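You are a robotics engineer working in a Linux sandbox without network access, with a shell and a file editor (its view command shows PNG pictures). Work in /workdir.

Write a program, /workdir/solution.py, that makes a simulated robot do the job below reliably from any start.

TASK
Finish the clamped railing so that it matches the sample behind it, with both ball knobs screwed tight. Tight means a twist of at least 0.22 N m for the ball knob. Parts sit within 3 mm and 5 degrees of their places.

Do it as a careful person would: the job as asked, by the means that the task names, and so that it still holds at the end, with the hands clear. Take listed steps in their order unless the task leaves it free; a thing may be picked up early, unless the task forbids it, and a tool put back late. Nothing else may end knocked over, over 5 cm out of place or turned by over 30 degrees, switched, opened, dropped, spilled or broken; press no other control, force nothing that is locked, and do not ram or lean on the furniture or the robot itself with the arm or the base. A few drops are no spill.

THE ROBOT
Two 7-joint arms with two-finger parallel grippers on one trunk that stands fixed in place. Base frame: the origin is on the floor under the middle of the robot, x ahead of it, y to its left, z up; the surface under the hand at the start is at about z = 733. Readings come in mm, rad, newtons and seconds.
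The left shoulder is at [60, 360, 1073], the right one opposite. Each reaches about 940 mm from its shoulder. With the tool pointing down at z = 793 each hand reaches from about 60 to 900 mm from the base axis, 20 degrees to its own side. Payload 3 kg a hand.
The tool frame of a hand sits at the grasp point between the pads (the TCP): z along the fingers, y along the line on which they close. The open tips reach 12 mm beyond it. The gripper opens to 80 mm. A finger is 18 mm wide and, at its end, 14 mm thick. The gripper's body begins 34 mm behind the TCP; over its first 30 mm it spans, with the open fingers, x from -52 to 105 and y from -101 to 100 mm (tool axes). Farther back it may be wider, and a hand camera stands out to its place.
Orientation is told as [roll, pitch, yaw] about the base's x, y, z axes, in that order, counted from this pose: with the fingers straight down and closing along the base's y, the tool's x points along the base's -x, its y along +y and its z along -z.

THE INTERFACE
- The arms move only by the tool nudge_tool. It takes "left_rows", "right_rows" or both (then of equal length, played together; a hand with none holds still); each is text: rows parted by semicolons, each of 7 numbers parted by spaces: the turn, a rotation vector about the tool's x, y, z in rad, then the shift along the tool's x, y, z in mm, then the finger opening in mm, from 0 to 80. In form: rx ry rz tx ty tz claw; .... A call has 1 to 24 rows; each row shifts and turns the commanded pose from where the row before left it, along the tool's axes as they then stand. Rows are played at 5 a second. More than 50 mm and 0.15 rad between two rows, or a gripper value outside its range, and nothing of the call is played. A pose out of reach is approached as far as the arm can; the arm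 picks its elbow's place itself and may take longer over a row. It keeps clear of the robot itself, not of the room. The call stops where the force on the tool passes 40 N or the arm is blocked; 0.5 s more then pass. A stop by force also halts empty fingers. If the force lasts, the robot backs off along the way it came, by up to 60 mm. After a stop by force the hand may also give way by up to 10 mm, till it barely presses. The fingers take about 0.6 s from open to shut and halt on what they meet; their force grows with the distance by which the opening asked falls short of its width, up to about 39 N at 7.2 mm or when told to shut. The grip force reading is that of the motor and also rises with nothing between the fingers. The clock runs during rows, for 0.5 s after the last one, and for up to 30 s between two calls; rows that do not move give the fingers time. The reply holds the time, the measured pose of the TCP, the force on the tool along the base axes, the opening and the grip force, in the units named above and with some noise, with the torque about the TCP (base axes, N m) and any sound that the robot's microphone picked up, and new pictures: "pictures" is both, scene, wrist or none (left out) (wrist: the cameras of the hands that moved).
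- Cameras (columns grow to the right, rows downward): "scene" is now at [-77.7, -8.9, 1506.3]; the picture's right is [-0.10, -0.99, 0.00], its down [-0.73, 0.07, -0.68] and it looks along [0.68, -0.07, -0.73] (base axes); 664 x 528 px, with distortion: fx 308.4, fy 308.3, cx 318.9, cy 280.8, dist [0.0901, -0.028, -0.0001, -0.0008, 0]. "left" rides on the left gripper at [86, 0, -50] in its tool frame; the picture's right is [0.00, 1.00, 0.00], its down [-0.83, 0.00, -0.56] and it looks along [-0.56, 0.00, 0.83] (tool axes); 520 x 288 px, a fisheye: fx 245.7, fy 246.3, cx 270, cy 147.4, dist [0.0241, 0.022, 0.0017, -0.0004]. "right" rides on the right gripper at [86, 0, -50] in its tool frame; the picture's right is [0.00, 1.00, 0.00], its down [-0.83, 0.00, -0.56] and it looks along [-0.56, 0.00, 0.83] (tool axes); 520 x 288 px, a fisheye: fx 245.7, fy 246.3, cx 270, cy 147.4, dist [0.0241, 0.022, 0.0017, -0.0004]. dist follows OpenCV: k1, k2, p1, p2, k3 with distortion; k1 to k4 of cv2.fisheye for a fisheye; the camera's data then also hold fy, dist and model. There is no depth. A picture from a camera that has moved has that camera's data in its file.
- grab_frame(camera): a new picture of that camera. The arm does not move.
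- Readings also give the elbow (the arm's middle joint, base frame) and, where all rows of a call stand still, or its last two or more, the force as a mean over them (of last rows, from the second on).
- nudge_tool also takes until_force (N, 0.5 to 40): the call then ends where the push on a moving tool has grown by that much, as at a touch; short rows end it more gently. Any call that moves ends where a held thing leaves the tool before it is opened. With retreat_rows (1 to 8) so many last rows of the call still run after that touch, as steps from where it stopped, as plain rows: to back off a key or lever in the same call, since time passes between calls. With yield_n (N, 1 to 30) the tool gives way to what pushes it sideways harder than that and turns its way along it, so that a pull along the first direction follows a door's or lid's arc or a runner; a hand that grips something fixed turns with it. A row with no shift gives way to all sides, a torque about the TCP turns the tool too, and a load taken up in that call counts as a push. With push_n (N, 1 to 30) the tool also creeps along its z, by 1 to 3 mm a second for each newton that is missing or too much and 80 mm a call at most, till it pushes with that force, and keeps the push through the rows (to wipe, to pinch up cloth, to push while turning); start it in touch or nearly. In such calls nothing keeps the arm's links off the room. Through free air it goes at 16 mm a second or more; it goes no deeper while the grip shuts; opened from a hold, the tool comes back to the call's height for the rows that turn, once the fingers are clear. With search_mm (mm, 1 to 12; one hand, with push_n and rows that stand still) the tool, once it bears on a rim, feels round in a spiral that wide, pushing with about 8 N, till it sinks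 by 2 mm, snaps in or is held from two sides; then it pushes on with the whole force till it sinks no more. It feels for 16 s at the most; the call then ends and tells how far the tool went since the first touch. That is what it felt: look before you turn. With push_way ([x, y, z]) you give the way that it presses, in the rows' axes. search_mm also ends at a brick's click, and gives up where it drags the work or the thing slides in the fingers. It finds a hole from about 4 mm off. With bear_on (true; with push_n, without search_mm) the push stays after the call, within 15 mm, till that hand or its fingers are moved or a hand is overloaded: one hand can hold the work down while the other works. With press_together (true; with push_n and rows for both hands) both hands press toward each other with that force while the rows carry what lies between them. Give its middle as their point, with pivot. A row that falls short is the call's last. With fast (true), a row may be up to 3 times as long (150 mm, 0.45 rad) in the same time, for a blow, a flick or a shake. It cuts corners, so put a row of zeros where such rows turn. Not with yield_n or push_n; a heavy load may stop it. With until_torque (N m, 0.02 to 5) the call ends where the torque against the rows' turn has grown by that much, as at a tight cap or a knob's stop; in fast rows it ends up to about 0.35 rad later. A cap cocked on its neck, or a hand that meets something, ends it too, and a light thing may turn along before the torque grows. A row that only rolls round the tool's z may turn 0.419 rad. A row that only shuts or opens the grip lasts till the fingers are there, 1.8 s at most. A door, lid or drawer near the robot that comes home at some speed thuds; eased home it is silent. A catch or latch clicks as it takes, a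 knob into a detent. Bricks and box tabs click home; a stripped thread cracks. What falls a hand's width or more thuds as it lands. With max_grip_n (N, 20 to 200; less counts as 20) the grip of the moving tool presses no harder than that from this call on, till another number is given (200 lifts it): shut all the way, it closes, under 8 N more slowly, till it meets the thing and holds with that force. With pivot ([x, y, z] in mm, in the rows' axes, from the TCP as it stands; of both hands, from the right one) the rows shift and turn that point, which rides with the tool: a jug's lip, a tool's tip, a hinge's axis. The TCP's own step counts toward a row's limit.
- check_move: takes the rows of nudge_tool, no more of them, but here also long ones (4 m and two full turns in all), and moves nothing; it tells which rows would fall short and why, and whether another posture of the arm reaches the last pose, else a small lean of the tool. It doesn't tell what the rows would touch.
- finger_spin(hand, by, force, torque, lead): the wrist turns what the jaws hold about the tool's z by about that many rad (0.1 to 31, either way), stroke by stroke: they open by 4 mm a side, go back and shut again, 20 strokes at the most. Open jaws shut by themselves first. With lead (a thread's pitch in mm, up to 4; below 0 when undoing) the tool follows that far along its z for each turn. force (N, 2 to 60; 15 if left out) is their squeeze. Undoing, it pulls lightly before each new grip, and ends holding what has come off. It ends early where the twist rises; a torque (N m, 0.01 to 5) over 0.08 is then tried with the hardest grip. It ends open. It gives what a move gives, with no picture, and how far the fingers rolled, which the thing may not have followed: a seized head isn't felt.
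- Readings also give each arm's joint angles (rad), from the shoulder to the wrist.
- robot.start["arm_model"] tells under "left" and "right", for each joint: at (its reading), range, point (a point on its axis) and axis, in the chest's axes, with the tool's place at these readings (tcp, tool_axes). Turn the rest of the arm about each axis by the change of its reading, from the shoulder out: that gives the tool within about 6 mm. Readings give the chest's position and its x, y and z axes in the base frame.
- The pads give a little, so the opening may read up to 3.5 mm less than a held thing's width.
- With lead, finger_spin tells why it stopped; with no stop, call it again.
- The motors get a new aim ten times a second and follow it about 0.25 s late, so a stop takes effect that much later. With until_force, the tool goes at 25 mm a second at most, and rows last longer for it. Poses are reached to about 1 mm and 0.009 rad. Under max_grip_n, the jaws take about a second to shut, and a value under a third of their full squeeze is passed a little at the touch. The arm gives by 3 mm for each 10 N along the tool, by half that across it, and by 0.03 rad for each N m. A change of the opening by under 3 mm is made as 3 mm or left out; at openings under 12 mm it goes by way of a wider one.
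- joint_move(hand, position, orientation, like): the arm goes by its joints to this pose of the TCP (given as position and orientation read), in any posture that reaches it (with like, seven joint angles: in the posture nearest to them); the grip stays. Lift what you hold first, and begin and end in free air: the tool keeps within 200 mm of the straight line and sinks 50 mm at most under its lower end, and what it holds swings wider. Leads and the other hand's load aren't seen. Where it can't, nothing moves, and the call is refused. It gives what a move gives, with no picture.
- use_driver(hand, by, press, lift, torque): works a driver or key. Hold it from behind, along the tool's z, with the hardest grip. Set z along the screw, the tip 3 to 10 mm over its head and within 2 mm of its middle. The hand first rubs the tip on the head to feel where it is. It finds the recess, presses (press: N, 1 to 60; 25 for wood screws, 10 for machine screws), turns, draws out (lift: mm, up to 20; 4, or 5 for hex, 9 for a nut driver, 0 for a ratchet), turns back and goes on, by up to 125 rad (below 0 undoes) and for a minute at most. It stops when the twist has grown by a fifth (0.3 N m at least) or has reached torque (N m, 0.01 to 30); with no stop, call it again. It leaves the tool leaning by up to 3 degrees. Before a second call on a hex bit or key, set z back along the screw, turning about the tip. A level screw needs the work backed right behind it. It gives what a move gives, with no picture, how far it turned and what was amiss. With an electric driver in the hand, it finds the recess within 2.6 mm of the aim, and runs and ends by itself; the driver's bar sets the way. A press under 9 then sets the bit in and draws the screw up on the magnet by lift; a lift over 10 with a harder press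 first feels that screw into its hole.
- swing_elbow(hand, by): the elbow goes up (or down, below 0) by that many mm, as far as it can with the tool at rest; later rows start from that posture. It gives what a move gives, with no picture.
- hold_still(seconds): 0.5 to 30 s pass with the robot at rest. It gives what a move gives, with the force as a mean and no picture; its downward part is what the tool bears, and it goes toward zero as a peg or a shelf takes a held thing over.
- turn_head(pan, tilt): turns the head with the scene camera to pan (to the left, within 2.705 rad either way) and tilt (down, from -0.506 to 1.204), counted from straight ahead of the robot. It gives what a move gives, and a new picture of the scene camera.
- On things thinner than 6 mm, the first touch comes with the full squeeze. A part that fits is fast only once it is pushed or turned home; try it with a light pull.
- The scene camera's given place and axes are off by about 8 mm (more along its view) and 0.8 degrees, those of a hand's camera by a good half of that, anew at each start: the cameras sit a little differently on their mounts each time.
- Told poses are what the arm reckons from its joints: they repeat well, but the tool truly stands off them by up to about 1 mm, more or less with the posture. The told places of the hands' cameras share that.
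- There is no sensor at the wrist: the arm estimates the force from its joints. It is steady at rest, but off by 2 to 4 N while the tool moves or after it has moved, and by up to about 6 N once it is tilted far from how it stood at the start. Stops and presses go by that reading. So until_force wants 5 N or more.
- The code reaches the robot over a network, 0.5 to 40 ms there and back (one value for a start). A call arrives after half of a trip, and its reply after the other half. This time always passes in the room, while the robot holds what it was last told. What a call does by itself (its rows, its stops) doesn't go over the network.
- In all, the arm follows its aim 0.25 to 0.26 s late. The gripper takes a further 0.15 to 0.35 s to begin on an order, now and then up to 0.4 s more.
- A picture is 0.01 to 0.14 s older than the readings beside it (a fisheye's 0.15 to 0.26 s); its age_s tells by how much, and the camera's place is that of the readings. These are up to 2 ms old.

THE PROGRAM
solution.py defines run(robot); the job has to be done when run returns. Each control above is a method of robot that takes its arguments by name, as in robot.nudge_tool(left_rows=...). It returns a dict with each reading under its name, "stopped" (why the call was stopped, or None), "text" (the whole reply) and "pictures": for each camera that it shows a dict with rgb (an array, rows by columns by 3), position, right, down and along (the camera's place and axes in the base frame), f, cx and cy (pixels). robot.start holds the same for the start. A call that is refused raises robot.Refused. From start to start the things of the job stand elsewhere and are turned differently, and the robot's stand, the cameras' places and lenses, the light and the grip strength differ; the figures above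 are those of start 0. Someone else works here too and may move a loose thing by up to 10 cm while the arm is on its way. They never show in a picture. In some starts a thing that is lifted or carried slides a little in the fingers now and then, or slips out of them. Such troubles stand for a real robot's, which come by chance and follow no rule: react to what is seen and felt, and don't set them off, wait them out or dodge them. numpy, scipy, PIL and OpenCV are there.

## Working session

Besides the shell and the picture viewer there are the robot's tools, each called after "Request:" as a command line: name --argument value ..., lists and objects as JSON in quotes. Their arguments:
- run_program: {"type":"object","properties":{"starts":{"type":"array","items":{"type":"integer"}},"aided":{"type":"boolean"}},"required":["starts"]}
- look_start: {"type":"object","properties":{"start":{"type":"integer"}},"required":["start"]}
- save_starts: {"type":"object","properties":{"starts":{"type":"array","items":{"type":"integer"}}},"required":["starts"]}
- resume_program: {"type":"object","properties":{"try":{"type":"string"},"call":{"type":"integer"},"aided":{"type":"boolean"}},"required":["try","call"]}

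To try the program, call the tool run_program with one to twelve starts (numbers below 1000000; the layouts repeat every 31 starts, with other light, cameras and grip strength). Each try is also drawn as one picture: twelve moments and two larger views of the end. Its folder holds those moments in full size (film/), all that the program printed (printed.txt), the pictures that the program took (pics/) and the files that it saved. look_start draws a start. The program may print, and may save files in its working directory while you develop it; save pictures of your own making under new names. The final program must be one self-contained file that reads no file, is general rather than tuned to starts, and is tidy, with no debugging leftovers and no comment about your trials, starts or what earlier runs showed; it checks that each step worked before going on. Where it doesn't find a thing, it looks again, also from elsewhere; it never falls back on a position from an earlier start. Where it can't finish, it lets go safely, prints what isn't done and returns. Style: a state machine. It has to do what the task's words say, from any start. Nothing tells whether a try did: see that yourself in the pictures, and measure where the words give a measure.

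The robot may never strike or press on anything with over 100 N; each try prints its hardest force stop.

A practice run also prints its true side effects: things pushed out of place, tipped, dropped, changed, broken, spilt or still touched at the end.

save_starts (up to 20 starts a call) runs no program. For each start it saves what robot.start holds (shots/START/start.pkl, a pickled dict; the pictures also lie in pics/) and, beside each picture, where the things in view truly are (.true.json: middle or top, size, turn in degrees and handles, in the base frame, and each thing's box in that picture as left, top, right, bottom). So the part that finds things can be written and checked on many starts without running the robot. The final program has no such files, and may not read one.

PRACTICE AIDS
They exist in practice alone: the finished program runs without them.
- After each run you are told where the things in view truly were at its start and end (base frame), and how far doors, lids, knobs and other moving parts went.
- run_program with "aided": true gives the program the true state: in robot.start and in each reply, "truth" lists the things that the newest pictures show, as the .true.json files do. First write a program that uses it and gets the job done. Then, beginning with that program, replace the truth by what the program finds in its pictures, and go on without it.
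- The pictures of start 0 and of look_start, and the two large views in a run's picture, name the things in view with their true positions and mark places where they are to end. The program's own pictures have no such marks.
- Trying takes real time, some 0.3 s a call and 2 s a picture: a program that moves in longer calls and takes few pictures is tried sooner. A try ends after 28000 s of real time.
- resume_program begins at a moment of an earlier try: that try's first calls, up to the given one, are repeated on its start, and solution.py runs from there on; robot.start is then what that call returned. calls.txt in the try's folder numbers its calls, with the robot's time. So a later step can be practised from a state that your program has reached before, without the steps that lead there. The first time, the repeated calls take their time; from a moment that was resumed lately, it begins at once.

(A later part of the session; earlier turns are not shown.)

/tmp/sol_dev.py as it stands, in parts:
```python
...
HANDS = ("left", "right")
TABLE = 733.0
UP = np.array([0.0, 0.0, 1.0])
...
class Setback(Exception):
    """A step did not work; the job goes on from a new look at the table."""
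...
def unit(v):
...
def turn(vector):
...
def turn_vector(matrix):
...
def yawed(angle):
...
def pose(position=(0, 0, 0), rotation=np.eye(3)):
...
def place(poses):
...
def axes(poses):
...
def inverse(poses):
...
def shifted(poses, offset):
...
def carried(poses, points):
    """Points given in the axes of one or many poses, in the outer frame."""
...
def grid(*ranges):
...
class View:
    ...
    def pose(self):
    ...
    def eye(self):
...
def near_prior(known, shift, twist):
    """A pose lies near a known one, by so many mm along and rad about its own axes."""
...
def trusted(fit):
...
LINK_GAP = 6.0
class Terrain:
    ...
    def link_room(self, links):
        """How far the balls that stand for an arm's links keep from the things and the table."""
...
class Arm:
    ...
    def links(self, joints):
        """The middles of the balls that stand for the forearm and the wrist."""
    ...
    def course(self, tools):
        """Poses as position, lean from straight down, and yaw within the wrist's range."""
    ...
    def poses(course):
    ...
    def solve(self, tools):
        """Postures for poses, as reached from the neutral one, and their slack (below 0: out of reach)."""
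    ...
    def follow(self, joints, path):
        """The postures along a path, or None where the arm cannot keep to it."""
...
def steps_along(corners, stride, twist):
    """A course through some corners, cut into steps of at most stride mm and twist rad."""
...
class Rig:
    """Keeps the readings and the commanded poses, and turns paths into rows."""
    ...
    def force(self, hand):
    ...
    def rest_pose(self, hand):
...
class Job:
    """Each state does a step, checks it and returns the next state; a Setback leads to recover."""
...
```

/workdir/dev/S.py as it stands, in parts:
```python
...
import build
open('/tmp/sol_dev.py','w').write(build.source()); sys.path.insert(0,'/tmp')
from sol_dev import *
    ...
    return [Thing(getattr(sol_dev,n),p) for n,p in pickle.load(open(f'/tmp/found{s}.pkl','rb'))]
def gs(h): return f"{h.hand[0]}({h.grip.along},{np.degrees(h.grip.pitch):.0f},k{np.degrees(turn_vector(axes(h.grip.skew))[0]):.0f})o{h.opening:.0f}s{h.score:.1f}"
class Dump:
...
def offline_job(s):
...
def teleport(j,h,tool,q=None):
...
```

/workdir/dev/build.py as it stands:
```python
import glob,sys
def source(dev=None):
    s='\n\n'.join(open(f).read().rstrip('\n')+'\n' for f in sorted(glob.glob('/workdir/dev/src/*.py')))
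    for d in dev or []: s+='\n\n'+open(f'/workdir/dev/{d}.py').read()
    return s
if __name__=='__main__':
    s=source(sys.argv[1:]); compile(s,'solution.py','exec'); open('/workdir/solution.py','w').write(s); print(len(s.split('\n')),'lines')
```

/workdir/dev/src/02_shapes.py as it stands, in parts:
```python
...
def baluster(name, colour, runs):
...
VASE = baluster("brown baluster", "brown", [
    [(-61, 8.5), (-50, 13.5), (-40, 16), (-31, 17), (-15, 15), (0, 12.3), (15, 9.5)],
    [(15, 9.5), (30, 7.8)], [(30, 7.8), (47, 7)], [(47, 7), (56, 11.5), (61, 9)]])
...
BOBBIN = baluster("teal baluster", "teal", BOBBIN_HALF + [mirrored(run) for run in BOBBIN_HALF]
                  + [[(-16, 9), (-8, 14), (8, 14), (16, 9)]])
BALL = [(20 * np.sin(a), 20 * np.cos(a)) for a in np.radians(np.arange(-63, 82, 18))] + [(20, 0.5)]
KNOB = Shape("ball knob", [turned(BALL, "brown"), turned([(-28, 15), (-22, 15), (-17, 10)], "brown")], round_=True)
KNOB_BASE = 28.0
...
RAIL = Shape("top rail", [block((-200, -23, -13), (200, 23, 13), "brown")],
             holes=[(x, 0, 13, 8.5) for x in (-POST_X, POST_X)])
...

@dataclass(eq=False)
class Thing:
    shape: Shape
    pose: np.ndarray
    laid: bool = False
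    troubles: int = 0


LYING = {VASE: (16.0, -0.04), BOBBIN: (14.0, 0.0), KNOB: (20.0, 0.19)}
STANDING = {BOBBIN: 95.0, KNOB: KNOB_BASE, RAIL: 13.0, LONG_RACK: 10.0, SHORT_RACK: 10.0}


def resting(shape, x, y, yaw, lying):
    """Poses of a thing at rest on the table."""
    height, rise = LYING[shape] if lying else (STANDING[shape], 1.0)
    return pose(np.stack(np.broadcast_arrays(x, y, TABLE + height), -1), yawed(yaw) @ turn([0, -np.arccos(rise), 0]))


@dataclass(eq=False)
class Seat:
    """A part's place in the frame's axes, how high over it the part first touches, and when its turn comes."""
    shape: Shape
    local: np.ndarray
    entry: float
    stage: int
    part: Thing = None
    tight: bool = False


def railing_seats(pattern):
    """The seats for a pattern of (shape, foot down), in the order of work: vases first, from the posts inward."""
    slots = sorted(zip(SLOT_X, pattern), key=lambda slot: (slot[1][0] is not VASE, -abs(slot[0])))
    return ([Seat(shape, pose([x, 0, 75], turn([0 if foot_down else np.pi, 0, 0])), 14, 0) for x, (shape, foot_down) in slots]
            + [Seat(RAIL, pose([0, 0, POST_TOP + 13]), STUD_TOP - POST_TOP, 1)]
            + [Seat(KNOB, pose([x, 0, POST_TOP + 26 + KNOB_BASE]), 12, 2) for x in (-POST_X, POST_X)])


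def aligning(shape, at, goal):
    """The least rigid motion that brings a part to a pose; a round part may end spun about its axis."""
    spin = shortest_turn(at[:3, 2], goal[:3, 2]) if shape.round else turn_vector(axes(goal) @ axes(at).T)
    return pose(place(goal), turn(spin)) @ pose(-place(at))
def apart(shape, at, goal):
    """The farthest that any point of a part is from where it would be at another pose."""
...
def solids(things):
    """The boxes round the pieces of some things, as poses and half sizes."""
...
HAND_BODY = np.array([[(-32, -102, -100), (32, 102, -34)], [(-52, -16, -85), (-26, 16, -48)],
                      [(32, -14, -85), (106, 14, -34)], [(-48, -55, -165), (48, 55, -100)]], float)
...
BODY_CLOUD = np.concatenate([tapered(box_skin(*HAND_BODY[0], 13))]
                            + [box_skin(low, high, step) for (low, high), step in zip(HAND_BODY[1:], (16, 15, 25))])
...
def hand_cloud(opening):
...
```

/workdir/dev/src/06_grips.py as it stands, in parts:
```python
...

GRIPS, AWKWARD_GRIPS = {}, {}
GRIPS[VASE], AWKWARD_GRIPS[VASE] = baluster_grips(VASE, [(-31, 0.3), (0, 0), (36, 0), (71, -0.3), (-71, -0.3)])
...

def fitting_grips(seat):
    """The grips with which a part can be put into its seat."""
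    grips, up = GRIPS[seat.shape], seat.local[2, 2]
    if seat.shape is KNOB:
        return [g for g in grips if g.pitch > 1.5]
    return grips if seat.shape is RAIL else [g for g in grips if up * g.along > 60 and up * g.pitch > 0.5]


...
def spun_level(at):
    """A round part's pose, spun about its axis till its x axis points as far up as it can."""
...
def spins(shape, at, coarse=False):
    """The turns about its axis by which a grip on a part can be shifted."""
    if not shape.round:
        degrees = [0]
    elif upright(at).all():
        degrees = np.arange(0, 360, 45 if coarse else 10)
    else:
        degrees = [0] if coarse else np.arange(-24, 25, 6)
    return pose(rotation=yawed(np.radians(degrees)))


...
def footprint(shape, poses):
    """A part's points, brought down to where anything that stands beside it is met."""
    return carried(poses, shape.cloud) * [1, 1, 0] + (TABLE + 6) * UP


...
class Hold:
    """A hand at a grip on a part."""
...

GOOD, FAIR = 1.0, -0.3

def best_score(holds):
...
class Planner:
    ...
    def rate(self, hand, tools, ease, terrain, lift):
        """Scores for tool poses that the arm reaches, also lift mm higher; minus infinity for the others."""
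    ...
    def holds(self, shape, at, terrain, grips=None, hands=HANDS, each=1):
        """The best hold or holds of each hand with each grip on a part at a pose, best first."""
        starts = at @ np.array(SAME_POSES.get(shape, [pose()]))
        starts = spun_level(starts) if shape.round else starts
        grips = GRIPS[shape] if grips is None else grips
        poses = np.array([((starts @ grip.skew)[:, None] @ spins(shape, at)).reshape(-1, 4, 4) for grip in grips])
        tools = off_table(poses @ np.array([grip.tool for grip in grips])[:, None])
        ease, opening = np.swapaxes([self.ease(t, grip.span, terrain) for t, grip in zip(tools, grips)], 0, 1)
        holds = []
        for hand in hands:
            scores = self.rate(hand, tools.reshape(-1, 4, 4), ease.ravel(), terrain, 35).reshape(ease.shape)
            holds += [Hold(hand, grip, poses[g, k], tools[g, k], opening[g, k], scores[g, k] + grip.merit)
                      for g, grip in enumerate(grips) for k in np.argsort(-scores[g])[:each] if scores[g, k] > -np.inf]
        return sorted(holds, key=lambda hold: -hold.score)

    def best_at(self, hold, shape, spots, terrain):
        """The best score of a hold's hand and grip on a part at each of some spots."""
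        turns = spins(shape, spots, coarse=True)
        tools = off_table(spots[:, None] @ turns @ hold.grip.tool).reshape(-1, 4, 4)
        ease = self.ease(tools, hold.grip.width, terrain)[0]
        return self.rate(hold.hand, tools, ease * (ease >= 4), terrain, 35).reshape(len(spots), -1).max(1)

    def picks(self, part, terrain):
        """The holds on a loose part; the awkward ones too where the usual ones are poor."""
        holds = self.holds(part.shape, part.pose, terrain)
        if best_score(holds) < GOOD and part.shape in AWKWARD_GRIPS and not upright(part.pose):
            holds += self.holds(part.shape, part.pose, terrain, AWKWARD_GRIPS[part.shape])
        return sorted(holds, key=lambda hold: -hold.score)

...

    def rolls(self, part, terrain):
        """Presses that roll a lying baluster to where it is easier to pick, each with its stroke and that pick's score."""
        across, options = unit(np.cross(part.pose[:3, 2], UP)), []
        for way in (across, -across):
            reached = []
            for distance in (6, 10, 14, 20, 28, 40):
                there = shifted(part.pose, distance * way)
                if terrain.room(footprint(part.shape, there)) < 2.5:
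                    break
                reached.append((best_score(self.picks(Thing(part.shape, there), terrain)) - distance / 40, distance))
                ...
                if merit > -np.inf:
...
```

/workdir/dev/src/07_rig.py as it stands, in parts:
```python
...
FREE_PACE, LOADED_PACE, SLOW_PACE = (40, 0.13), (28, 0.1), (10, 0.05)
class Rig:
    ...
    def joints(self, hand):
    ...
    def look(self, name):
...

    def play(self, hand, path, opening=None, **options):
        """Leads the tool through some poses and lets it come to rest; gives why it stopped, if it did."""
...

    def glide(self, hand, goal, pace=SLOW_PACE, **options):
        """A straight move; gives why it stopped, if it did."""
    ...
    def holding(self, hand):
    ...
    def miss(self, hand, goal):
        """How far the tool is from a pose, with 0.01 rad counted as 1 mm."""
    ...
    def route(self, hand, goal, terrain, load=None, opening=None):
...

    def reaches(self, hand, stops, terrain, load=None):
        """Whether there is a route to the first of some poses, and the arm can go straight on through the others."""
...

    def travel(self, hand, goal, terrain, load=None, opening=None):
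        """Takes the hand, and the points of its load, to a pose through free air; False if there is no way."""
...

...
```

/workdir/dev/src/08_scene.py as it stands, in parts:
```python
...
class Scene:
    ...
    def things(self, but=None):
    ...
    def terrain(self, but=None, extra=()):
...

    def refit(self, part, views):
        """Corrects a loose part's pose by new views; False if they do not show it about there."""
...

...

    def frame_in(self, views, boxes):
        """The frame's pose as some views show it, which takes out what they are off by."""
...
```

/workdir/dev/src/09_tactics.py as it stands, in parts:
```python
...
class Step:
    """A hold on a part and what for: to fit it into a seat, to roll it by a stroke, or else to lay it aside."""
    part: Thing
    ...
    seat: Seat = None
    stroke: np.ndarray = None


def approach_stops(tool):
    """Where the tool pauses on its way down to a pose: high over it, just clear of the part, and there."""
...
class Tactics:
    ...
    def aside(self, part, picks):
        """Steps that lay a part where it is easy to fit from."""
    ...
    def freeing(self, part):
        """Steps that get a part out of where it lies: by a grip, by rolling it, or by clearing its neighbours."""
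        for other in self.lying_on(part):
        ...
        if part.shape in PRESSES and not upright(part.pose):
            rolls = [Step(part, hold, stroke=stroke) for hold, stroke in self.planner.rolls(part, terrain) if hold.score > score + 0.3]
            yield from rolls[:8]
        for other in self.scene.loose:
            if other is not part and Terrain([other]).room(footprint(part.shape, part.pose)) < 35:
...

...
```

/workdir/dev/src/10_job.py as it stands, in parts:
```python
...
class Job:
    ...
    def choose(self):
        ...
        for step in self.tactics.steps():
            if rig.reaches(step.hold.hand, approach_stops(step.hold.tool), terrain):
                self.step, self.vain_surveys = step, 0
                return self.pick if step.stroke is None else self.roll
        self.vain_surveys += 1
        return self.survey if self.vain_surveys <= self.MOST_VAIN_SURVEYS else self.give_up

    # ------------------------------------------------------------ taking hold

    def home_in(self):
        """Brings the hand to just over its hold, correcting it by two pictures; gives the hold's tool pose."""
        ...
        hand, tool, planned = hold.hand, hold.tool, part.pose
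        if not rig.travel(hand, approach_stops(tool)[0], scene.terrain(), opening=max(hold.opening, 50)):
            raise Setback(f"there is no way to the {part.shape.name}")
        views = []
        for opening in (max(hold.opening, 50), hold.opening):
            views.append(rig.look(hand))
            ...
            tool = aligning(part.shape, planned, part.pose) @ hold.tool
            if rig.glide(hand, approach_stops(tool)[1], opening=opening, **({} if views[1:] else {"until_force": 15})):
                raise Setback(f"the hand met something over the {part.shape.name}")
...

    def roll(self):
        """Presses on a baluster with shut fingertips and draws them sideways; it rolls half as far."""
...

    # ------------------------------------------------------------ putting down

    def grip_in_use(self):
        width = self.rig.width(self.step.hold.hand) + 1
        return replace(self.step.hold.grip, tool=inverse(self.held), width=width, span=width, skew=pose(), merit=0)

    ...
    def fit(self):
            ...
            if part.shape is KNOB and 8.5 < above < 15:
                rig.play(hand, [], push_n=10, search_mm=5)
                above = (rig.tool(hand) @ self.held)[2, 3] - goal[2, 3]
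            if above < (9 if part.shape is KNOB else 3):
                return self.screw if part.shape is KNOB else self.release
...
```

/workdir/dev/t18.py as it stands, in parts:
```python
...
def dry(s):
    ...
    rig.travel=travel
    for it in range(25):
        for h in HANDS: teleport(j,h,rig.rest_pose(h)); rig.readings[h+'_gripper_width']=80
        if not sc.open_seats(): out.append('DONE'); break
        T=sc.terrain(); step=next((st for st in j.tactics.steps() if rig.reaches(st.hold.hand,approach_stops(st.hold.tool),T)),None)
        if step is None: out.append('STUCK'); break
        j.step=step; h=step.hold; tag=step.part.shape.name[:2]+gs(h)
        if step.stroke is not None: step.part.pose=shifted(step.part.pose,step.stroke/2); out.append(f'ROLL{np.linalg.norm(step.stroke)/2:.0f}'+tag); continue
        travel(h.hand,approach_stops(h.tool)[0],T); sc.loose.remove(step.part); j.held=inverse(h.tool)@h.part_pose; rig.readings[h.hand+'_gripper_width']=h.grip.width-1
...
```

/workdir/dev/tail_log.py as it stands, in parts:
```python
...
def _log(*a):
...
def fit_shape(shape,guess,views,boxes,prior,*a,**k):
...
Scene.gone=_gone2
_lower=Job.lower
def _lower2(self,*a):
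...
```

View /workdir/dev/a.png

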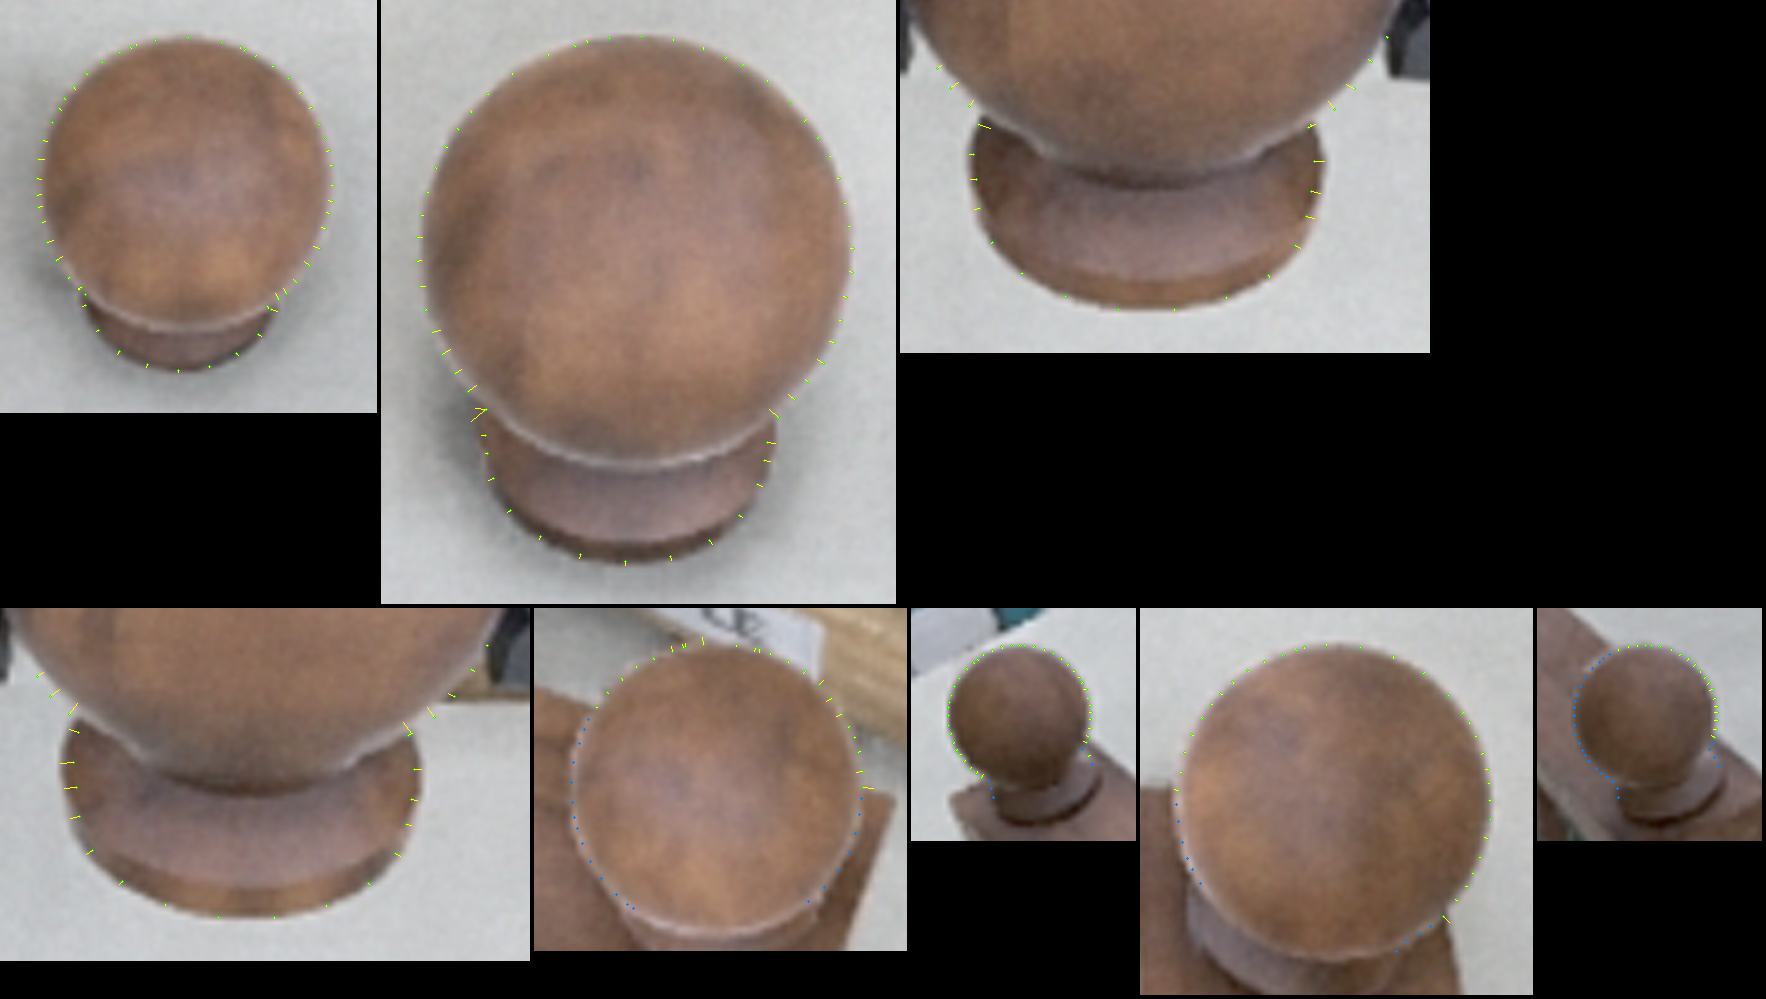

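```bash
cd /workdir/dev; cp -r src /tmp/src_v1; python3 - <<'E'
import re
def sub(f,a,b,n=1):
    s=open('src/'+f).read(); assert s.count(a)>=1,(f,a); open('src/'+f,'w').write(s.replace(a,b) if n==0 else s.replace(a,b,n))
def between(f,a,b,new):
    s=open('src/'+f).read(); i=s.index(a); j=s.index(b,i) if b else len(s); open('src/'+f,'w').write(s[:i]+new+s[j:])
sub('02_shapes.py','BALL = [(20 * np.sin(a), 20 * np.cos(a)) for','BALL = [(0.5 + 19.6 * np.sin(a), 19.6 * np.cos(a)) for')
sub('02_shapes.py','[(-28, 15), (-22, 15), (-17, 10)]','[(-28, 15.9), (-24, 15.9), (-17, 9.5)]')
between('06_grips.py','@dataclass(eq=False)\nclass Grip','def fitting_grips','''@dataclass(eq=False)
class Grip:
    """The tool's pose in a part's axes, the width between the pads, and how much this grip is liked."""
    tool: np.ndarray
    width: float
    merit: float
    pitch: float
    along: float


def grips_on(shape, choices, back=2.0, to_shape=np.eye(4)):
    """Grips at places along a part's axis, pitched toward its foot, that keep the hand off the part."""
    grips = []
    for (along, degrees, merit), flip in itertools.product(choices, (1, -1)):
        pitch = np.radians(degrees)
        z, x = -np.array([np.cos(pitch), 0, np.sin(pitch)]), flip * np.array([np.sin(pitch), 0, -np.cos(pitch)])
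        tool = to_shape @ pose(along * UP - back * z, np.array([x, np.cross(z, x), z]).T)
        points = carried(inverse(tool), shape.edges[:, 0])
        if not any(((points > low - 3) & (points < high + 3)).all(1).any() for low, high in HAND_BODY):
            width = 2 * np.abs(points[(np.abs(points[:, 0]) < 10.5) & (points[:, 2] < 12), 1]).max()
            grips.append(Grip(tool, width, merit - back / 15, pitch, along))
    return grips


def baluster_grips(shape, places):
    """The usual grips on a baluster, and shallow ones for where it lies hemmed in."""
    crosswise = [(along, degrees, merit - abs(degrees) / 100) for along, merit in places for degrees in range(-30, 31, 15)]
    usual = grips_on(shape, crosswise + [(71, 45, 0), (-71, -45, -0.5), (71, 60, 0), (71, 75, 0), (71, 90, 0.2)])
    return usual, grips_on(shape, crosswise, 6.0)


GRIPS, SHALLOW_GRIPS = {}, {}
GRIPS[VASE], SHALLOW_GRIPS[VASE] = baluster_grips(VASE, [(-31, 0.3), (0, 0), (36, 0), (71, -0.3), (-71, -0.3)])
GRIPS[BOBBIN], SHALLOW_GRIPS[BOBBIN] = baluster_grips(BOBBIN, [(0, 0.3), (42, 0), (71, -0.3)])
GRIPS[KNOB] = grips_on(KNOB, [(0, degrees, degrees / 180) for degrees in (45, 60, 75, 90)])
GRIPS[RAIL] = grips_on(RAIL, [(along, degrees, -abs(along) / 60 - abs(degrees) / 40)
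                              for along in range(-60, 61, 20) for degrees in (0, -10, 10, -20, 20, -30, 30)],
                       to_shape=pose(rotation=np.array([[0, 0, 1], [0, -1, 0], [1, 0, 0]])))
SAME_POSES = {BOBBIN: [pose(), pose(rotation=turn([np.pi, 0, 0]))], RAIL: [pose(), pose(rotation=yawed(np.pi))]}
GAPS = (2.5, 4, 7, 12)


def pressing_grips(places):
    """Shut fingertips set on a lying baluster, with their end, or an edge of it, level across the baluster."""
    down, grips = pose(rotation=turn([0, -np.pi / 2, 0])), []
    for (along, radius, merit), (yaw, pitch) in itertools.product(places, grid(np.arange(24) * np.pi / 12, np.arange(-2, 3) / 4)):
        if not pitch or abs(np.cos(yaw)) > 0.45:
            tip = pose([radius, 0, along], turn([yaw, 0, 0]) @ turn([0, pitch, 0])) @ down
            edge = -9 * np.sign(np.round(tip[0, 0], 3))
            grips.append(Grip(tip @ pose([-edge, 0, -12]), 0, merit - abs(pitch) - abs(np.sin(yaw)) / 2, pitch, along))
    return grips


PRESSES = {VASE: pressing_grips([(-31, 17, 0), (71, 13, -0.7)]), BOBBIN: pressing_grips([(0, 14, 0)])}


''')
sub('06_grips.py','np.arange(-24, 25, 6)','np.arange(-30, 31, 6)')
sub('06_grips.py','(TABLE + 6) * UP','(TABLE + 12) * UP')
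sub('06_grips.py','''        poses = np.array([((starts @ grip.skew)[:, None] @ spins(shape, at)).reshape(-1, 4, 4) for grip in grips])
''','''        poses = (starts[:, None] @ spins(shape, at)).reshape(-1, 4, 4)
''')
sub('06_grips.py','grip.span','grip.width')
sub('06_grips.py','poses[g, k], tools','poses[k], tools')
sub('06_grips.py','the awkward ones too','the shallow ones too')
sub('06_grips.py','AWKWARD_GRIPS','SHALLOW_GRIPS',0)
sub('06_grips.py','GOOD, FAIR = 1.0, -0.3','GOOD, FAIR = 1.0, 0.5')
between('06_grips.py','    def rolls(',None,'''    def better_places(self, part, terrain, least):
        """Shifts along and across a lying baluster to where its best pick scores over least, the best first."""
        across = unit(np.cross(part.pose[:3, 2], UP))
        ways = np.array([np.cross(UP, across), across])
        shifts = grid(np.arange(-240, 241, 30), (-60, -48, -36, -28, -20, -14, -8, 0, 8, 14, 20, 28, 36, 48, 60))
        costs, places = np.abs(shifts) @ [1 / 300, 1 / 70], []
        for shift, cost in zip(shifts[np.argsort(costs)][1:], np.sort(costs)[1:]):
            if len(places) >= 12 and GOOD + 0.5 - cost < places[11][0]:
                break
            room = terrain.room(footprint(part.shape, shifted(part.pose, np.linspace(0, shift @ ways, 9))))
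            if room[-1] >= 2.5 and room.min() >= min(room[0], 1):
                score = best_score(self.picks(Thing(part.shape, shifted(part.pose, shift @ ways)), terrain))
                if score > least:
                    places.append((min(score, GOOD + 0.5) - cost, shift[:, None] * ways))
                    places.sort(key=lambda entry: -entry[0])
        return [shift for _, shift in places]

    def shoves(self, part, terrain, least):
        """Presses that drag and roll a lying baluster toward a better place, with the fingers' way and the baluster's."""
        grips = PRESSES[part.shape]
        tools = spun_level(part.pose) @ np.array([grip.tool for grip in grips])
        for drag, roll in self.better_places(part, terrain, least):
            crosswise = np.abs(tools[:, :3, 1] @ unit(np.cross(part.pose[:3, 2], UP)))
            tracks = np.where([grip.pitch == 0 for grip in grips], 10 + 6 * crosswise, 16 * crosswise)
            shares = np.minimum(1, tracks / (np.linalg.norm(roll) + 1e-6))[:, None]
            starts, strokes = shifted(tools, -shares * roll / 2), shares * (drag + 2 * roll)
            stages = np.array([starts, shifted(starts, strokes)] + [shifted(tools, k * (drag + roll) / 4) for k in range(1, 5)])
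            ease = np.minimum(terrain.room(carried(stages, hand_cloud(0))).min(0), 12)
            ease = np.tile(ease * (ease > 1), len(stages))
            options = []
            for hand in HANDS:
                merits = self.rate(hand, stages.reshape(-1, 4, 4), ease, terrain, 35).reshape(len(stages), -1).min(0)
                options += [(Hold(hand, grip, part.pose, start, 0, merit + grip.merit), stroke, share * (drag + roll))
                            for grip, start, merit, stroke, share in zip(grips, starts, merits, strokes, shares) if merit > -np.inf]
            yield from sorted(options, key=lambda option: -option[0].score)[:3]
''')
sub('09_tactics.py','''to roll it by a stroke, or else to lay it aside."""''','''to shove it, or else to lay it aside."""''')
sub('09_tactics.py','''    stroke: np.ndarray = None
''','''    stroke: np.ndarray = None
    shift: np.ndarray = None
''')
sub('09_tactics.py','''            rolls = [Step(part, hold, stroke=stroke) for hold, stroke in self.planner.rolls(part, terrain) if hold.score > score + 0.3]
            yield from rolls[:8]
''','''            yield from (Step(part, hold, None, *ways) for hold, *ways in self.planner.shoves(part, terrain, score + 0.4))
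''')
sub('09_tactics.py','by rolling it','by shoving it')
between('07_rig.py','    def reaches(','    def travel(','''    def reaches(self, hand, stops, terrain, load=None, opening=None):
        """Whether there is a route to the first of some poses, and the arm can go straight on through the others."""
        path, arm = self.route(hand, stops[0], terrain, load, opening), self.arms[hand]
        if path is None:
            return False
        last_stretch = arm.poses(steps_along(arm.course(np.array(stops)), *SLOW_PACE))
        if not terrain.room(carried(last_stretch, BODY_CLOUD)).all():
            return False
        postures = arm.follow(self.joints(hand), np.concatenate([path, last_stretch]))
        return postures is not None and (terrain.link_room(arm.links(postures)) > LINK_GAP).all()

''')
sub('10_job.py','''            if rig.reaches(step.hold.hand, approach_stops(step.hold.tool), terrain):
                self.step, self.vain_surveys = step, 0
                return self.pick if step.stroke is None else self.roll
''','''            if self.feasible(step, terrain):
                self.step, self.vain_surveys = step, 0
                return self.pick if step.stroke is None else self.shove
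''')
sub('10_job.py','''    # ------------------------------------------------------------ taking hold
''','''    def feasible(self, step, terrain):
        stops = approach_stops(step.hold.tool)
        if step.stroke is not None:
            stops += approach_stops(shifted(step.hold.tool, step.stroke))[::-1]
        return self.rig.reaches(step.hold.hand, stops, terrain, opening=step.hold.opening)

    # ------------------------------------------------------------ taking hold
''')
sub('10_job.py','opening=max(hold.opening, 50)):','opening=hold.opening):')
sub('10_job.py','for opening in (max(hold.opening, 50), hold.opening):','for options in ({"until_force": 15}, {}):')
sub('10_job.py','''opening=opening, **({} if views[1:] else {"until_force": 15})):''','**options):')
between('10_job.py','    def roll(self)','    # ------------------------------------------------------------ putting down','''    def shove(self):
        """Presses on a baluster with shut fingertips and moves them: it slides lengthwise and rolls crosswise."""
        scene, rig, step, part = self.scene, self.rig, self.step, self.step.part
        hand, tool = step.hold.hand, self.home_in()
        if tool is None:
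            return self.choose
        self.planner.failed.append(tool)
        rig.glide(hand, shifted(tool, 5 * UP), until_force=15)
        if not rig.glide(hand, shifted(tool, -7 * UP), (1.5, 0.05), until_force=8) or rig.miss(hand, tool) > 5:
            raise Setback(f"the fingertips did not find the top of the {part.shape.name}")
        start = rig.aims[hand]
        rig.glide(hand, shifted(start, step.stroke), (4, 0.05), until_force=18)
        share = np.linalg.norm(place(rig.aims[hand]) - place(start)) / np.linalg.norm(step.stroke)
        rig.glide(hand, shifted(rig.aims[hand], 8 * UP), (2, 0.05))
        rig.glide(hand, shifted(rig.aims[hand], 85 * UP))
        before, part.pose = part.pose, shifted(part.pose, share * step.shift)
        if not scene.refit(part, [rig.look(hand)], (20, 13, 8, 5, 3, 2), 0.2):
            raise Setback(f"the {part.shape.name} did not follow the fingertips")
        if apart(part.shape, part.pose, before) > 3:
            self.planner.failed.pop()
        return self.choose

    def measure(self, views):
        """Finds how the held part lies in the hand, also after it has slid or swung; False if the views don't tell."""
        rig, part, hand = self.rig, self.step.part, self.step.hold.hand
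        if not rig.holding(hand):
            raise Setback(f"the {part.shape.name} has left the fingers")
        tool, boxes = rig.tool(hand), solids(self.scene.things())

        def fitted(swing, slide, give):
            guess = tool @ pose(rotation=turn([0, swing, 0])) @ self.held @ pose(slide * np.eye(3)[2 * part.shape.round])
            prior = near_prior(guess, give * np.array([1, 0.4, 1]), give * np.array([0.008, 0.02, 0.008]))
            return fit_shape(part.shape, guess, views, boxes, prior, (8, 5, 3, 2) if give > 2 else (4, 3, 2))

        best = fitted(0, 0, 1.5)
        for swing, slide in itertools.product((0, -0.2, 0.2, -0.45, 0.45, -0.8, 0.8, -1.2, 1.2, -1.6, 1.6), (0, -10, 10)):
            fit = fitted(swing, slide, 5)
            if trusted(fit) and fit.count > (1 if fit.error < 0.7 else 1.2) * best.count:
                best = fit
            if best.support > 0.75:
                break
        if best.support > 0.55:
            self.held = inverse(tool) @ best.pose
        part.pose = tool @ self.held
        return best.support > 0.55

''')
sub('10_job.py','width=width, span=width, skew=pose(), merit=0','width=width, merit=0')
sub('10_job.py','''                rig.play(hand, [], push_n=10, search_mm=5)
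                above = (rig.tool(hand) @ self.held)[2, 3] - goal[2, 3]
''','''                rig.play(hand, [], push_n=10, search_mm=5)
                above += (rig.tool(hand) @ self.held)[2, 3] - part.pose[2, 3]
''')
between('08_scene.py','    def refit(','    def frame_in','''    def refit(self, part, views, reaches=(8, 5, 3, 2), swing=0.03):
        """Corrects a loose part's pose by new views; False if they do not show it about there."""
        def prior(at):
            spin = turn_vector(axes(aligning(part.shape, part.pose, at)))
            return np.append(spin / [0.01, 0.01, swing], (at[2, 3] - part.pose[2, 3]) / 0.7)

        fit = fit_shape(part.shape, part.pose, views, solids(self.things(part)), prior, reaches)
        if trusted(fit) and fit.error < 3:
            part.pose = fit.pose
        return trusted(fit)

''')
for f in('tail_log.py','S.py'):
    s=open(f).read().replace(",k{np.degrees(turn_vector(axes(h.grip.skew))[0]):.0f})",",t{np.degrees(np.arcsin(h.tool[2,1])):.0f})").replace("'roll'","'shove'"); open(f,'w').write(s)
s=open('t18.py').read()
s=s.replace("rig.reaches(st.hold.hand,approach_stops(st.hold.tool),T)","j.feasible(st,T)").replace("shifted(step.part.pose,step.stroke/2); out.append(f'ROLL{np.linalg.norm(step.stroke)/2:.0f}'+tag)","shifted(step.part.pose,step.shift); out.append(f'SHOVE{step.shift[:2].round()}'+tag)").replace('range(25)','range(35)')
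open('t18.py','w').write(s)
E
export OMP_NUM_THREADS=1 OPENBLAS_NUM_THREADS=1
(python3 t18.py 0 3 8 12 19 25 > /tmp/o1 2>&1 &  python3 t18.py 1 4 13 16 24 27 > /tmp/o2 2>&1; wait); cat /tmp/o1 /tmp/o2
```

```text
Traceback (most recent call last):
  File "/workdir/dev/t18.py", line 2, in <module>
    from S import *
  File "/workdir/dev/S.py", line 6, in <module>
    np.set_printoptions(suppress=True,linewidth=200,precision=2)
    ^^
NameError: name 'np' is not defined
1 brl> brl_ brr> ter> ter> STUCK 53s
4 tol_ SHOVE[10.  0.]brr(-31,0,t-2)o0s1.4 SHOVE[12.  1.]brr(-31,0,t-2)o0s1.9 brr(36,0,t-6)o24s1.0_ brl> brr> brl_ brl> ter> ter> tol> bar> bal> DONE 34s
13 brr_ SHOVE[ 2. -8.]brl(71,14,t2)o0s-0.1 brr(36,15,t-12)o40s1.0_ SHOVE[-10.   1.]brr(-31,0,t-2)o0s1.3 brl(36,0,t6)o21s0.6_ brl> brr> brl> ter> ter> tol> bar> bar_ bal> DONE 28s
16 tol_ SHOVE[-8.  0.]brl(-31,14,t-2)o0s1.6 brl(36,0,t12)o24s0.9_ brl> brr> brl_ brl> ter> ter> tol> bar> bal> DONE 19s
24 brr_ SHOVE[-36.   2.]brl(-31,-29,t-2)o0s-0.3 SHOVE[-74.  -1.]brl(-31,-29,t-2)o0s0.5 brr(-71,0,t-6)o34s0.8_ brr> brr> brr_ brr> ter> ter> tor> bar> bar> DONE 29s
27 brl(-71,15,t-18)o40s1.0_ brl> brr_ brr> ter> ter> STUCK 118s
```

```bash
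cd /workdir/dev; export OMP_NUM_THREADS=1 OPENBLAS_NUM_THREADS=1; python3 - <<'E'
s=open('S.py').read()
s=s.replace("open('/tmp/sol_dev.py','w').write(build.source()); sys.path.insert(0,'/tmp')","import os\nopen(f'/tmp/sol_dev{os.getpid()}','w').write(build.source()); os.replace(f'/tmp/sol_dev{os.getpid()}','/tmp/sol_dev.py'); sys.dont_write_bytecode=True; sys.path.insert(0,'/tmp')")
open('S.py','w').write(s)
E
rm -rf /tmp/__pycache__
cat > t23.py <<'E'
from t13 import *
ims=[]
for s in map(int,sys.argv[1:]):
    j=offline_job(s); sc=j.scene; P=j.planner
    for h in HANDS: teleport(j,h,j.rig.rest_pose(h))
    for p in sc.loose:
        T=sc.terrain(p)
        if p.shape is VASE and best_score(P.picks(p,T))<0:
            t0=time.time(); B=P.better_places(p,T,-np.inf); print(s,place(p.pose)-place(sc.frame),f'{time.time()-t0:.0f}s')
            for d,r in B[:8]: print('   ',d[:2],r[:2],[gs(h) for h in P.picks(Thing(VASE,shifted(p.pose,d+r)),T)[:2]])
            for h,st,sh in itertools.islice(P.shoves(p,T,-np.inf),6): print('  shove',gs(h),st,sh,j.feasible(Step(p,h,None,st,sh),sc.terrain()))
E
(python3 t23.py 1 25 > /tmp/o1 2>&1 &  python3 t23.py 27 8 > /tmp/o2 2>&1; wait); cat /tmp/o1 /tmp/o2
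```

```text
1 [109.05 -90.3  -20.44] 3s
    [13.46 26.81] [-42.9   21.54] ['r(0,0,t-6)o36s0.8', 'r(0,0,t-6)o33s0.6']
    [26.92 53.62] [-53.62  26.92] ['r(36,0,t-6)o24s1.1', 'l(36,0,t6)o24s0.6']
    [26.92 53.62] [-42.9   21.54] ['r(36,0,t-6)o24s0.8', 'r(36,0,t-6)o21s0.6']
  shove r(-31,-14,t2)o0s0.7 [-12.06  11.65   0.  ] [-4.91  8.06  0.  ] False
  shove r(-31,-14,t2)o0s0.7 [-10.71  14.33   0.  ] [-3.56 10.74  0.  ] False
  shove r(-31,-14,t2)o0s0.7 [-9.81 16.12  0.  ] [-2.66 12.53  0.  ] False
25 [ 64.64  77.26 -20.49] 5s
    [ 46.88 204.7 ] [-13.65   3.13] ['l(-71,0,t-24)o40s0.5', 'l(-71,0,t24)o40s0.5']
    [ 53.58 233.94] [-19.5    4.46] ['l(-31,0,t-18)o42s0.6', 'l(-31,0,t18)o42s0.6']
    [ 53.58 233.94] [-13.65   3.13] ['l(-71,0,t-24)o40s0.4', 'l(-71,0,t24)o40s0.4']
    [20.09 87.73] [-19.5    4.46] ['l(-71,0,t30)o31s-1.7']
27 [ 70.69  17.42 -20.42] 7s
    [-26.49 178.04] [7.91 1.18] ['l(-31,-30,t12)o48s0.8', 'l(-71,-30,t12)o31s-1.2']
    [-22.08 148.37] [7.91 1.18] ['l(-71,-30,t12)o40s0.7', 'l(-71,-30,t12)o40s0.5']
    [-26.49 178.04] [13.85  2.06] ['l(-31,-30,t12)o48s0.9', 'l(-71,-15,t-18)o34s-1.0']
    [-22.08 148.37] [35.61  5.3 ] ['l(-71,-30,t12)o50s1.1', 'l(-71,-15,t18)o34s-0.5']
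    [-22.08 148.37] [47.48  7.07] ['l(-71,-30,t6)o50s1.3', 'l(-71,-45,t12)o31s-0.6']
    [-26.49 178.04] [19.78  2.94] ['l(-31,-30,t12)o48s0.9', 'l(-71,-30,t-0)o31s-0.0']
    [-22.08 148.37] [13.85  2.06] ['l(-71,-30,t12)o40s0.8', 'l(-71,-30,t12)o40s0.5']
    [-22.08 148.37] [19.78  2.94] ['l(-71,-30,t12)o40s0.8', 'l(-71,-30,t12)o40s0.5']
8 [108.33 218.82 -19.98] 6s
    [-26.53  14.  ] [ -6.53 -12.38] ['r(-71,-30,t0)o34s0.1', 'l(-71,-30,t0)o34s0.1']
    [ 26.53 -14.  ] [16.8  31.84] ['l(-71,-30,t12)o50s0.2', 'l(-71,-30,t12)o50s-0.1']
    [-26.53  14.  ] [ -9.33 -17.69] ['r(-71,-30,t6)o31s-0.2', 'l(-71,-30,t6)o31s-0.3']
    [-26.53  14.  ] [-13.07 -24.76] ['r(-71,-30,t0)o31s-0.3', 'l(-71,-30,t0)o31s-0.4']
    [ 26.53 -14.  ] [13.07 24.76] ['l(-71,-30,t12)o31s-0.8', 'l(-71,-30,t12)o31s-1.1']
    [-26.53  14.  ] [-3.73 -7.08] ['r(-71,-30,t-12)o31s-1.2', 'l(-71,-30,t-12)o31s-1.3']
    [-26.53  14.  ] [-16.8  -31.84] ['r(-71,-30,t18)o31s-1.3', 'r(-71,-30,t18)o31s-1.6']
    [ 53.07 -28.  ] [3.73 7.08] ['l(-71,-30,t24)o31s-2.5']
```

```bash
cd /workdir/dev; export OMP_NUM_THREADS=1 OPENBLAS_NUM_THREADS=1; cat > t24.py <<'E'
from t13 import *
ims=[]
for s in map(int,sys.argv[1:]):
    j=offline_job(s); sc=j.scene; P=j.planner
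    for h in HANDS: teleport(j,h,j.rig.rest_pose(h))
    for p in sc.loose:
        T=sc.terrain(p)
        if p.shape is VASE and best_score(P.picks(p,T))<0:
            G=PRESSES[VASE]; tools=spun_level(p.pose)@np.array([g.tool for g in G]); al=np.cross(UP,unit(np.cross(p.pose[:3,2],UP))); al*=np.sign(al[1])
            print(s,'along',al)
            for d in (0,40,80,120,160,200):
                t=shifted(tools,d*al); e=T.room(carried(t,hand_cloud(0))); out=f'  {d} free {(e>1).sum()}'
                for h in HANDS:
                    k=np.flatnonzero(e>1)
                    if len(k):
                        q,sl=P.arms[h].solve(t[k]); r=T.link_room(P.arms[h].links(q)); ok=sl>.04
                        out+=f' | {h} reach {ok.sum()} room {np.sort(r[ok])[::-1][:4].round()} '+' '.join(f"({G[i].along},{np.degrees(G[i].pitch):.0f},y{np.degrees(np.arctan2(t[i,1,0],t[i,0,0])):.0f})" for i in k[ok][np.argsort(-r[ok])][:3])
                print(out)
            if s==1:
                h,st,sh=next(P.shoves(p,T,-np.inf)); stops=approach_stops(h.tool); a=P.arms[h.hand]
                for t in stops: q,sl=a.solve(t[None]); print('room',T.room(carried(t,hand_cloud(0))),T.room(carried(t,hand_cloud(80))),sl,T.link_room(a.links(q)))
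                print(j.rig.route(h.hand,stops[0],sc.terrain(),None,0) is None)
E
(python3 t24.py 1 25 > /tmp/o1 2>&1 &  python3 t24.py 27 8 > /tmp/o2 2>&1; wait); cat /tmp/o1 /tmp/o2
```

```text
1 along [ 0.45  0.89 -0.  ]
  0 free 9 | left reach 0 room []  | right reach 6 room [ 10.   4.  -9. -32.] (-31,-14,y-177) (-31,-14,y-162) (71,14,y-132)
  40 free 5 | left reach 0 room []  | right reach 3 room [-24. -24. -24.] (71,0,y153) (71,0,y168) (71,0,y-177)
  80 free 8 | left reach 0 room []  | right reach 7 room [9. 9. 9. 9.] (71,0,y168) (71,0,y-177) (71,0,y-162)
  120 free 2 | left reach 0 room []  | right reach 2 room [21. 15.] (71,-14,y-177) (71,-14,y-162)
  160 free 0
  200 free 0
room 12.0 12.0 [0.54] [45.81]
room 12.0 12.0 [0.49] [17.52]
room 12.0 12.0 [0.45] [9.11]
False
25 along [ 0.22  0.97 -0.  ]
  0 free 47 | left reach 0 room []  | right reach 9 room [88. 87. 87. 81.] (71,29,y16) (71,14,y17) (71,-14,y-163)
  40 free 22 | left reach 0 room []  | right reach 2 room [96. 92.] (71,29,y31) (71,29,y16)
  80 free 5 | left reach 0 room []  | right reach 0 room [] 
  120 free 2 | left reach 0 room []  | right reach 0 room [] 
  160 free 1 | left reach 0 room []  | right reach 0 room [] 
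  200 free 0
27 along [-0.15  0.99 -0.  ]
  0 free 19 | left reach 6 room [84. 68. 36. 33.] (-31,29,y37) (-31,-14,y-142) (-31,-14,y158) | right reach 2 room [83. 35.] (-31,29,y37) (71,-14,y158)
  40 free 12 | left reach 6 room [69. 61. 20. 20.] (-31,29,y53) (71,29,y-37) (-31,0,y-172) | right reach 2 room [80. 28.] (71,29,y-37) (71,29,y37)
  80 free 10 | left reach 5 room [75. 48. 46. 42.] (71,29,y37) (71,-14,y158) (71,29,y-23) | right reach 2 room [64. 62.] (71,29,y37) (71,29,y-23)
  120 free 11 | left reach 5 room [67. 50. 22. 19.] (71,29,y37) (71,-14,y-142) (71,-14,y158) | right reach 1 room [95.] (71,29,y37)
  160 free 4 | left reach 3 room [10. 10.  3.] (-31,-29,y84) (-31,29,y-96) (71,0,y158) | right reach 0 room [] 
  200 free 14 | left reach 13 room [34. 32. 32. 30.] (-31,-29,y69) (-31,-29,y54) (-31,-29,y84) | right reach 0 room [] 
8 along [-0.88  0.47 -0.  ]
  0 free 104 | left reach 0 room []  | right reach 0 room [] 
  40 free 116 | left reach 6 room [64. 62. 62. 62.] (-31,-29,y123) (-31,29,y-72) (-31,-29,y108) | right reach 0 room [] 
  80 free 77 | left reach 19 room [90. 90. 86. 82.] (-31,29,y-72) (-31,-29,y108) (-31,-29,y93) | right reach 17 room [82. 82. 72. 72.] (-31,29,y-57) (-31,-29,y123) (-31,29,y-43)
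  120 free 58 | left reach 25 room [112. 112. 110. 110.] (-31,29,y-87) (-31,-29,y93) (-31,29,y-72) | right reach 17 room [106. 106.  99.  99.] (-31,29,y-57) (-31,-29,y123) (-31,29,y-43)
  160 free 118 | left reach 85 room [132. 132. 132. 131.] (-31,-29,y123) (-31,-29,y108) (-31,29,y-72) | right reach 74 room [132. 132. 132. 131.] (-31,-29,y123) (-31,29,y-57) (-31,29,y-72)
  200 free 97 | left reach 84 room [133. 133. 133. 132.] (-31,-29,y152) (-31,29,y-28) (-31,-29,y137) | right reach 80 room [133. 133. 132. 132.] (-31,-29,y152) (-31,29,y-28) (-31,29,y-13)
```

```bash
cd /workdir/dev; python3 - <<'E'
s=open('tail_log.py').read()
s=s.replace("_lower=Job.lower","""_glide=Rig.glide
def _glide2(self,hand,goal,*a,**k):
    import sys; r=_glide(self,hand,goal,*a,**k)
    if sys._getframe(1).f_code.co_name=='shove': _log('      glide',place(goal),'at',place(self.tool(hand)),'F',self.force(hand))
    return r
Rig.glide=_glide2
_lower=Job.lower""")
open('tail_log.py','w').write(s)
E
cd ..; python3 dev/build.py tail_log
```

```text
2106 lines
```

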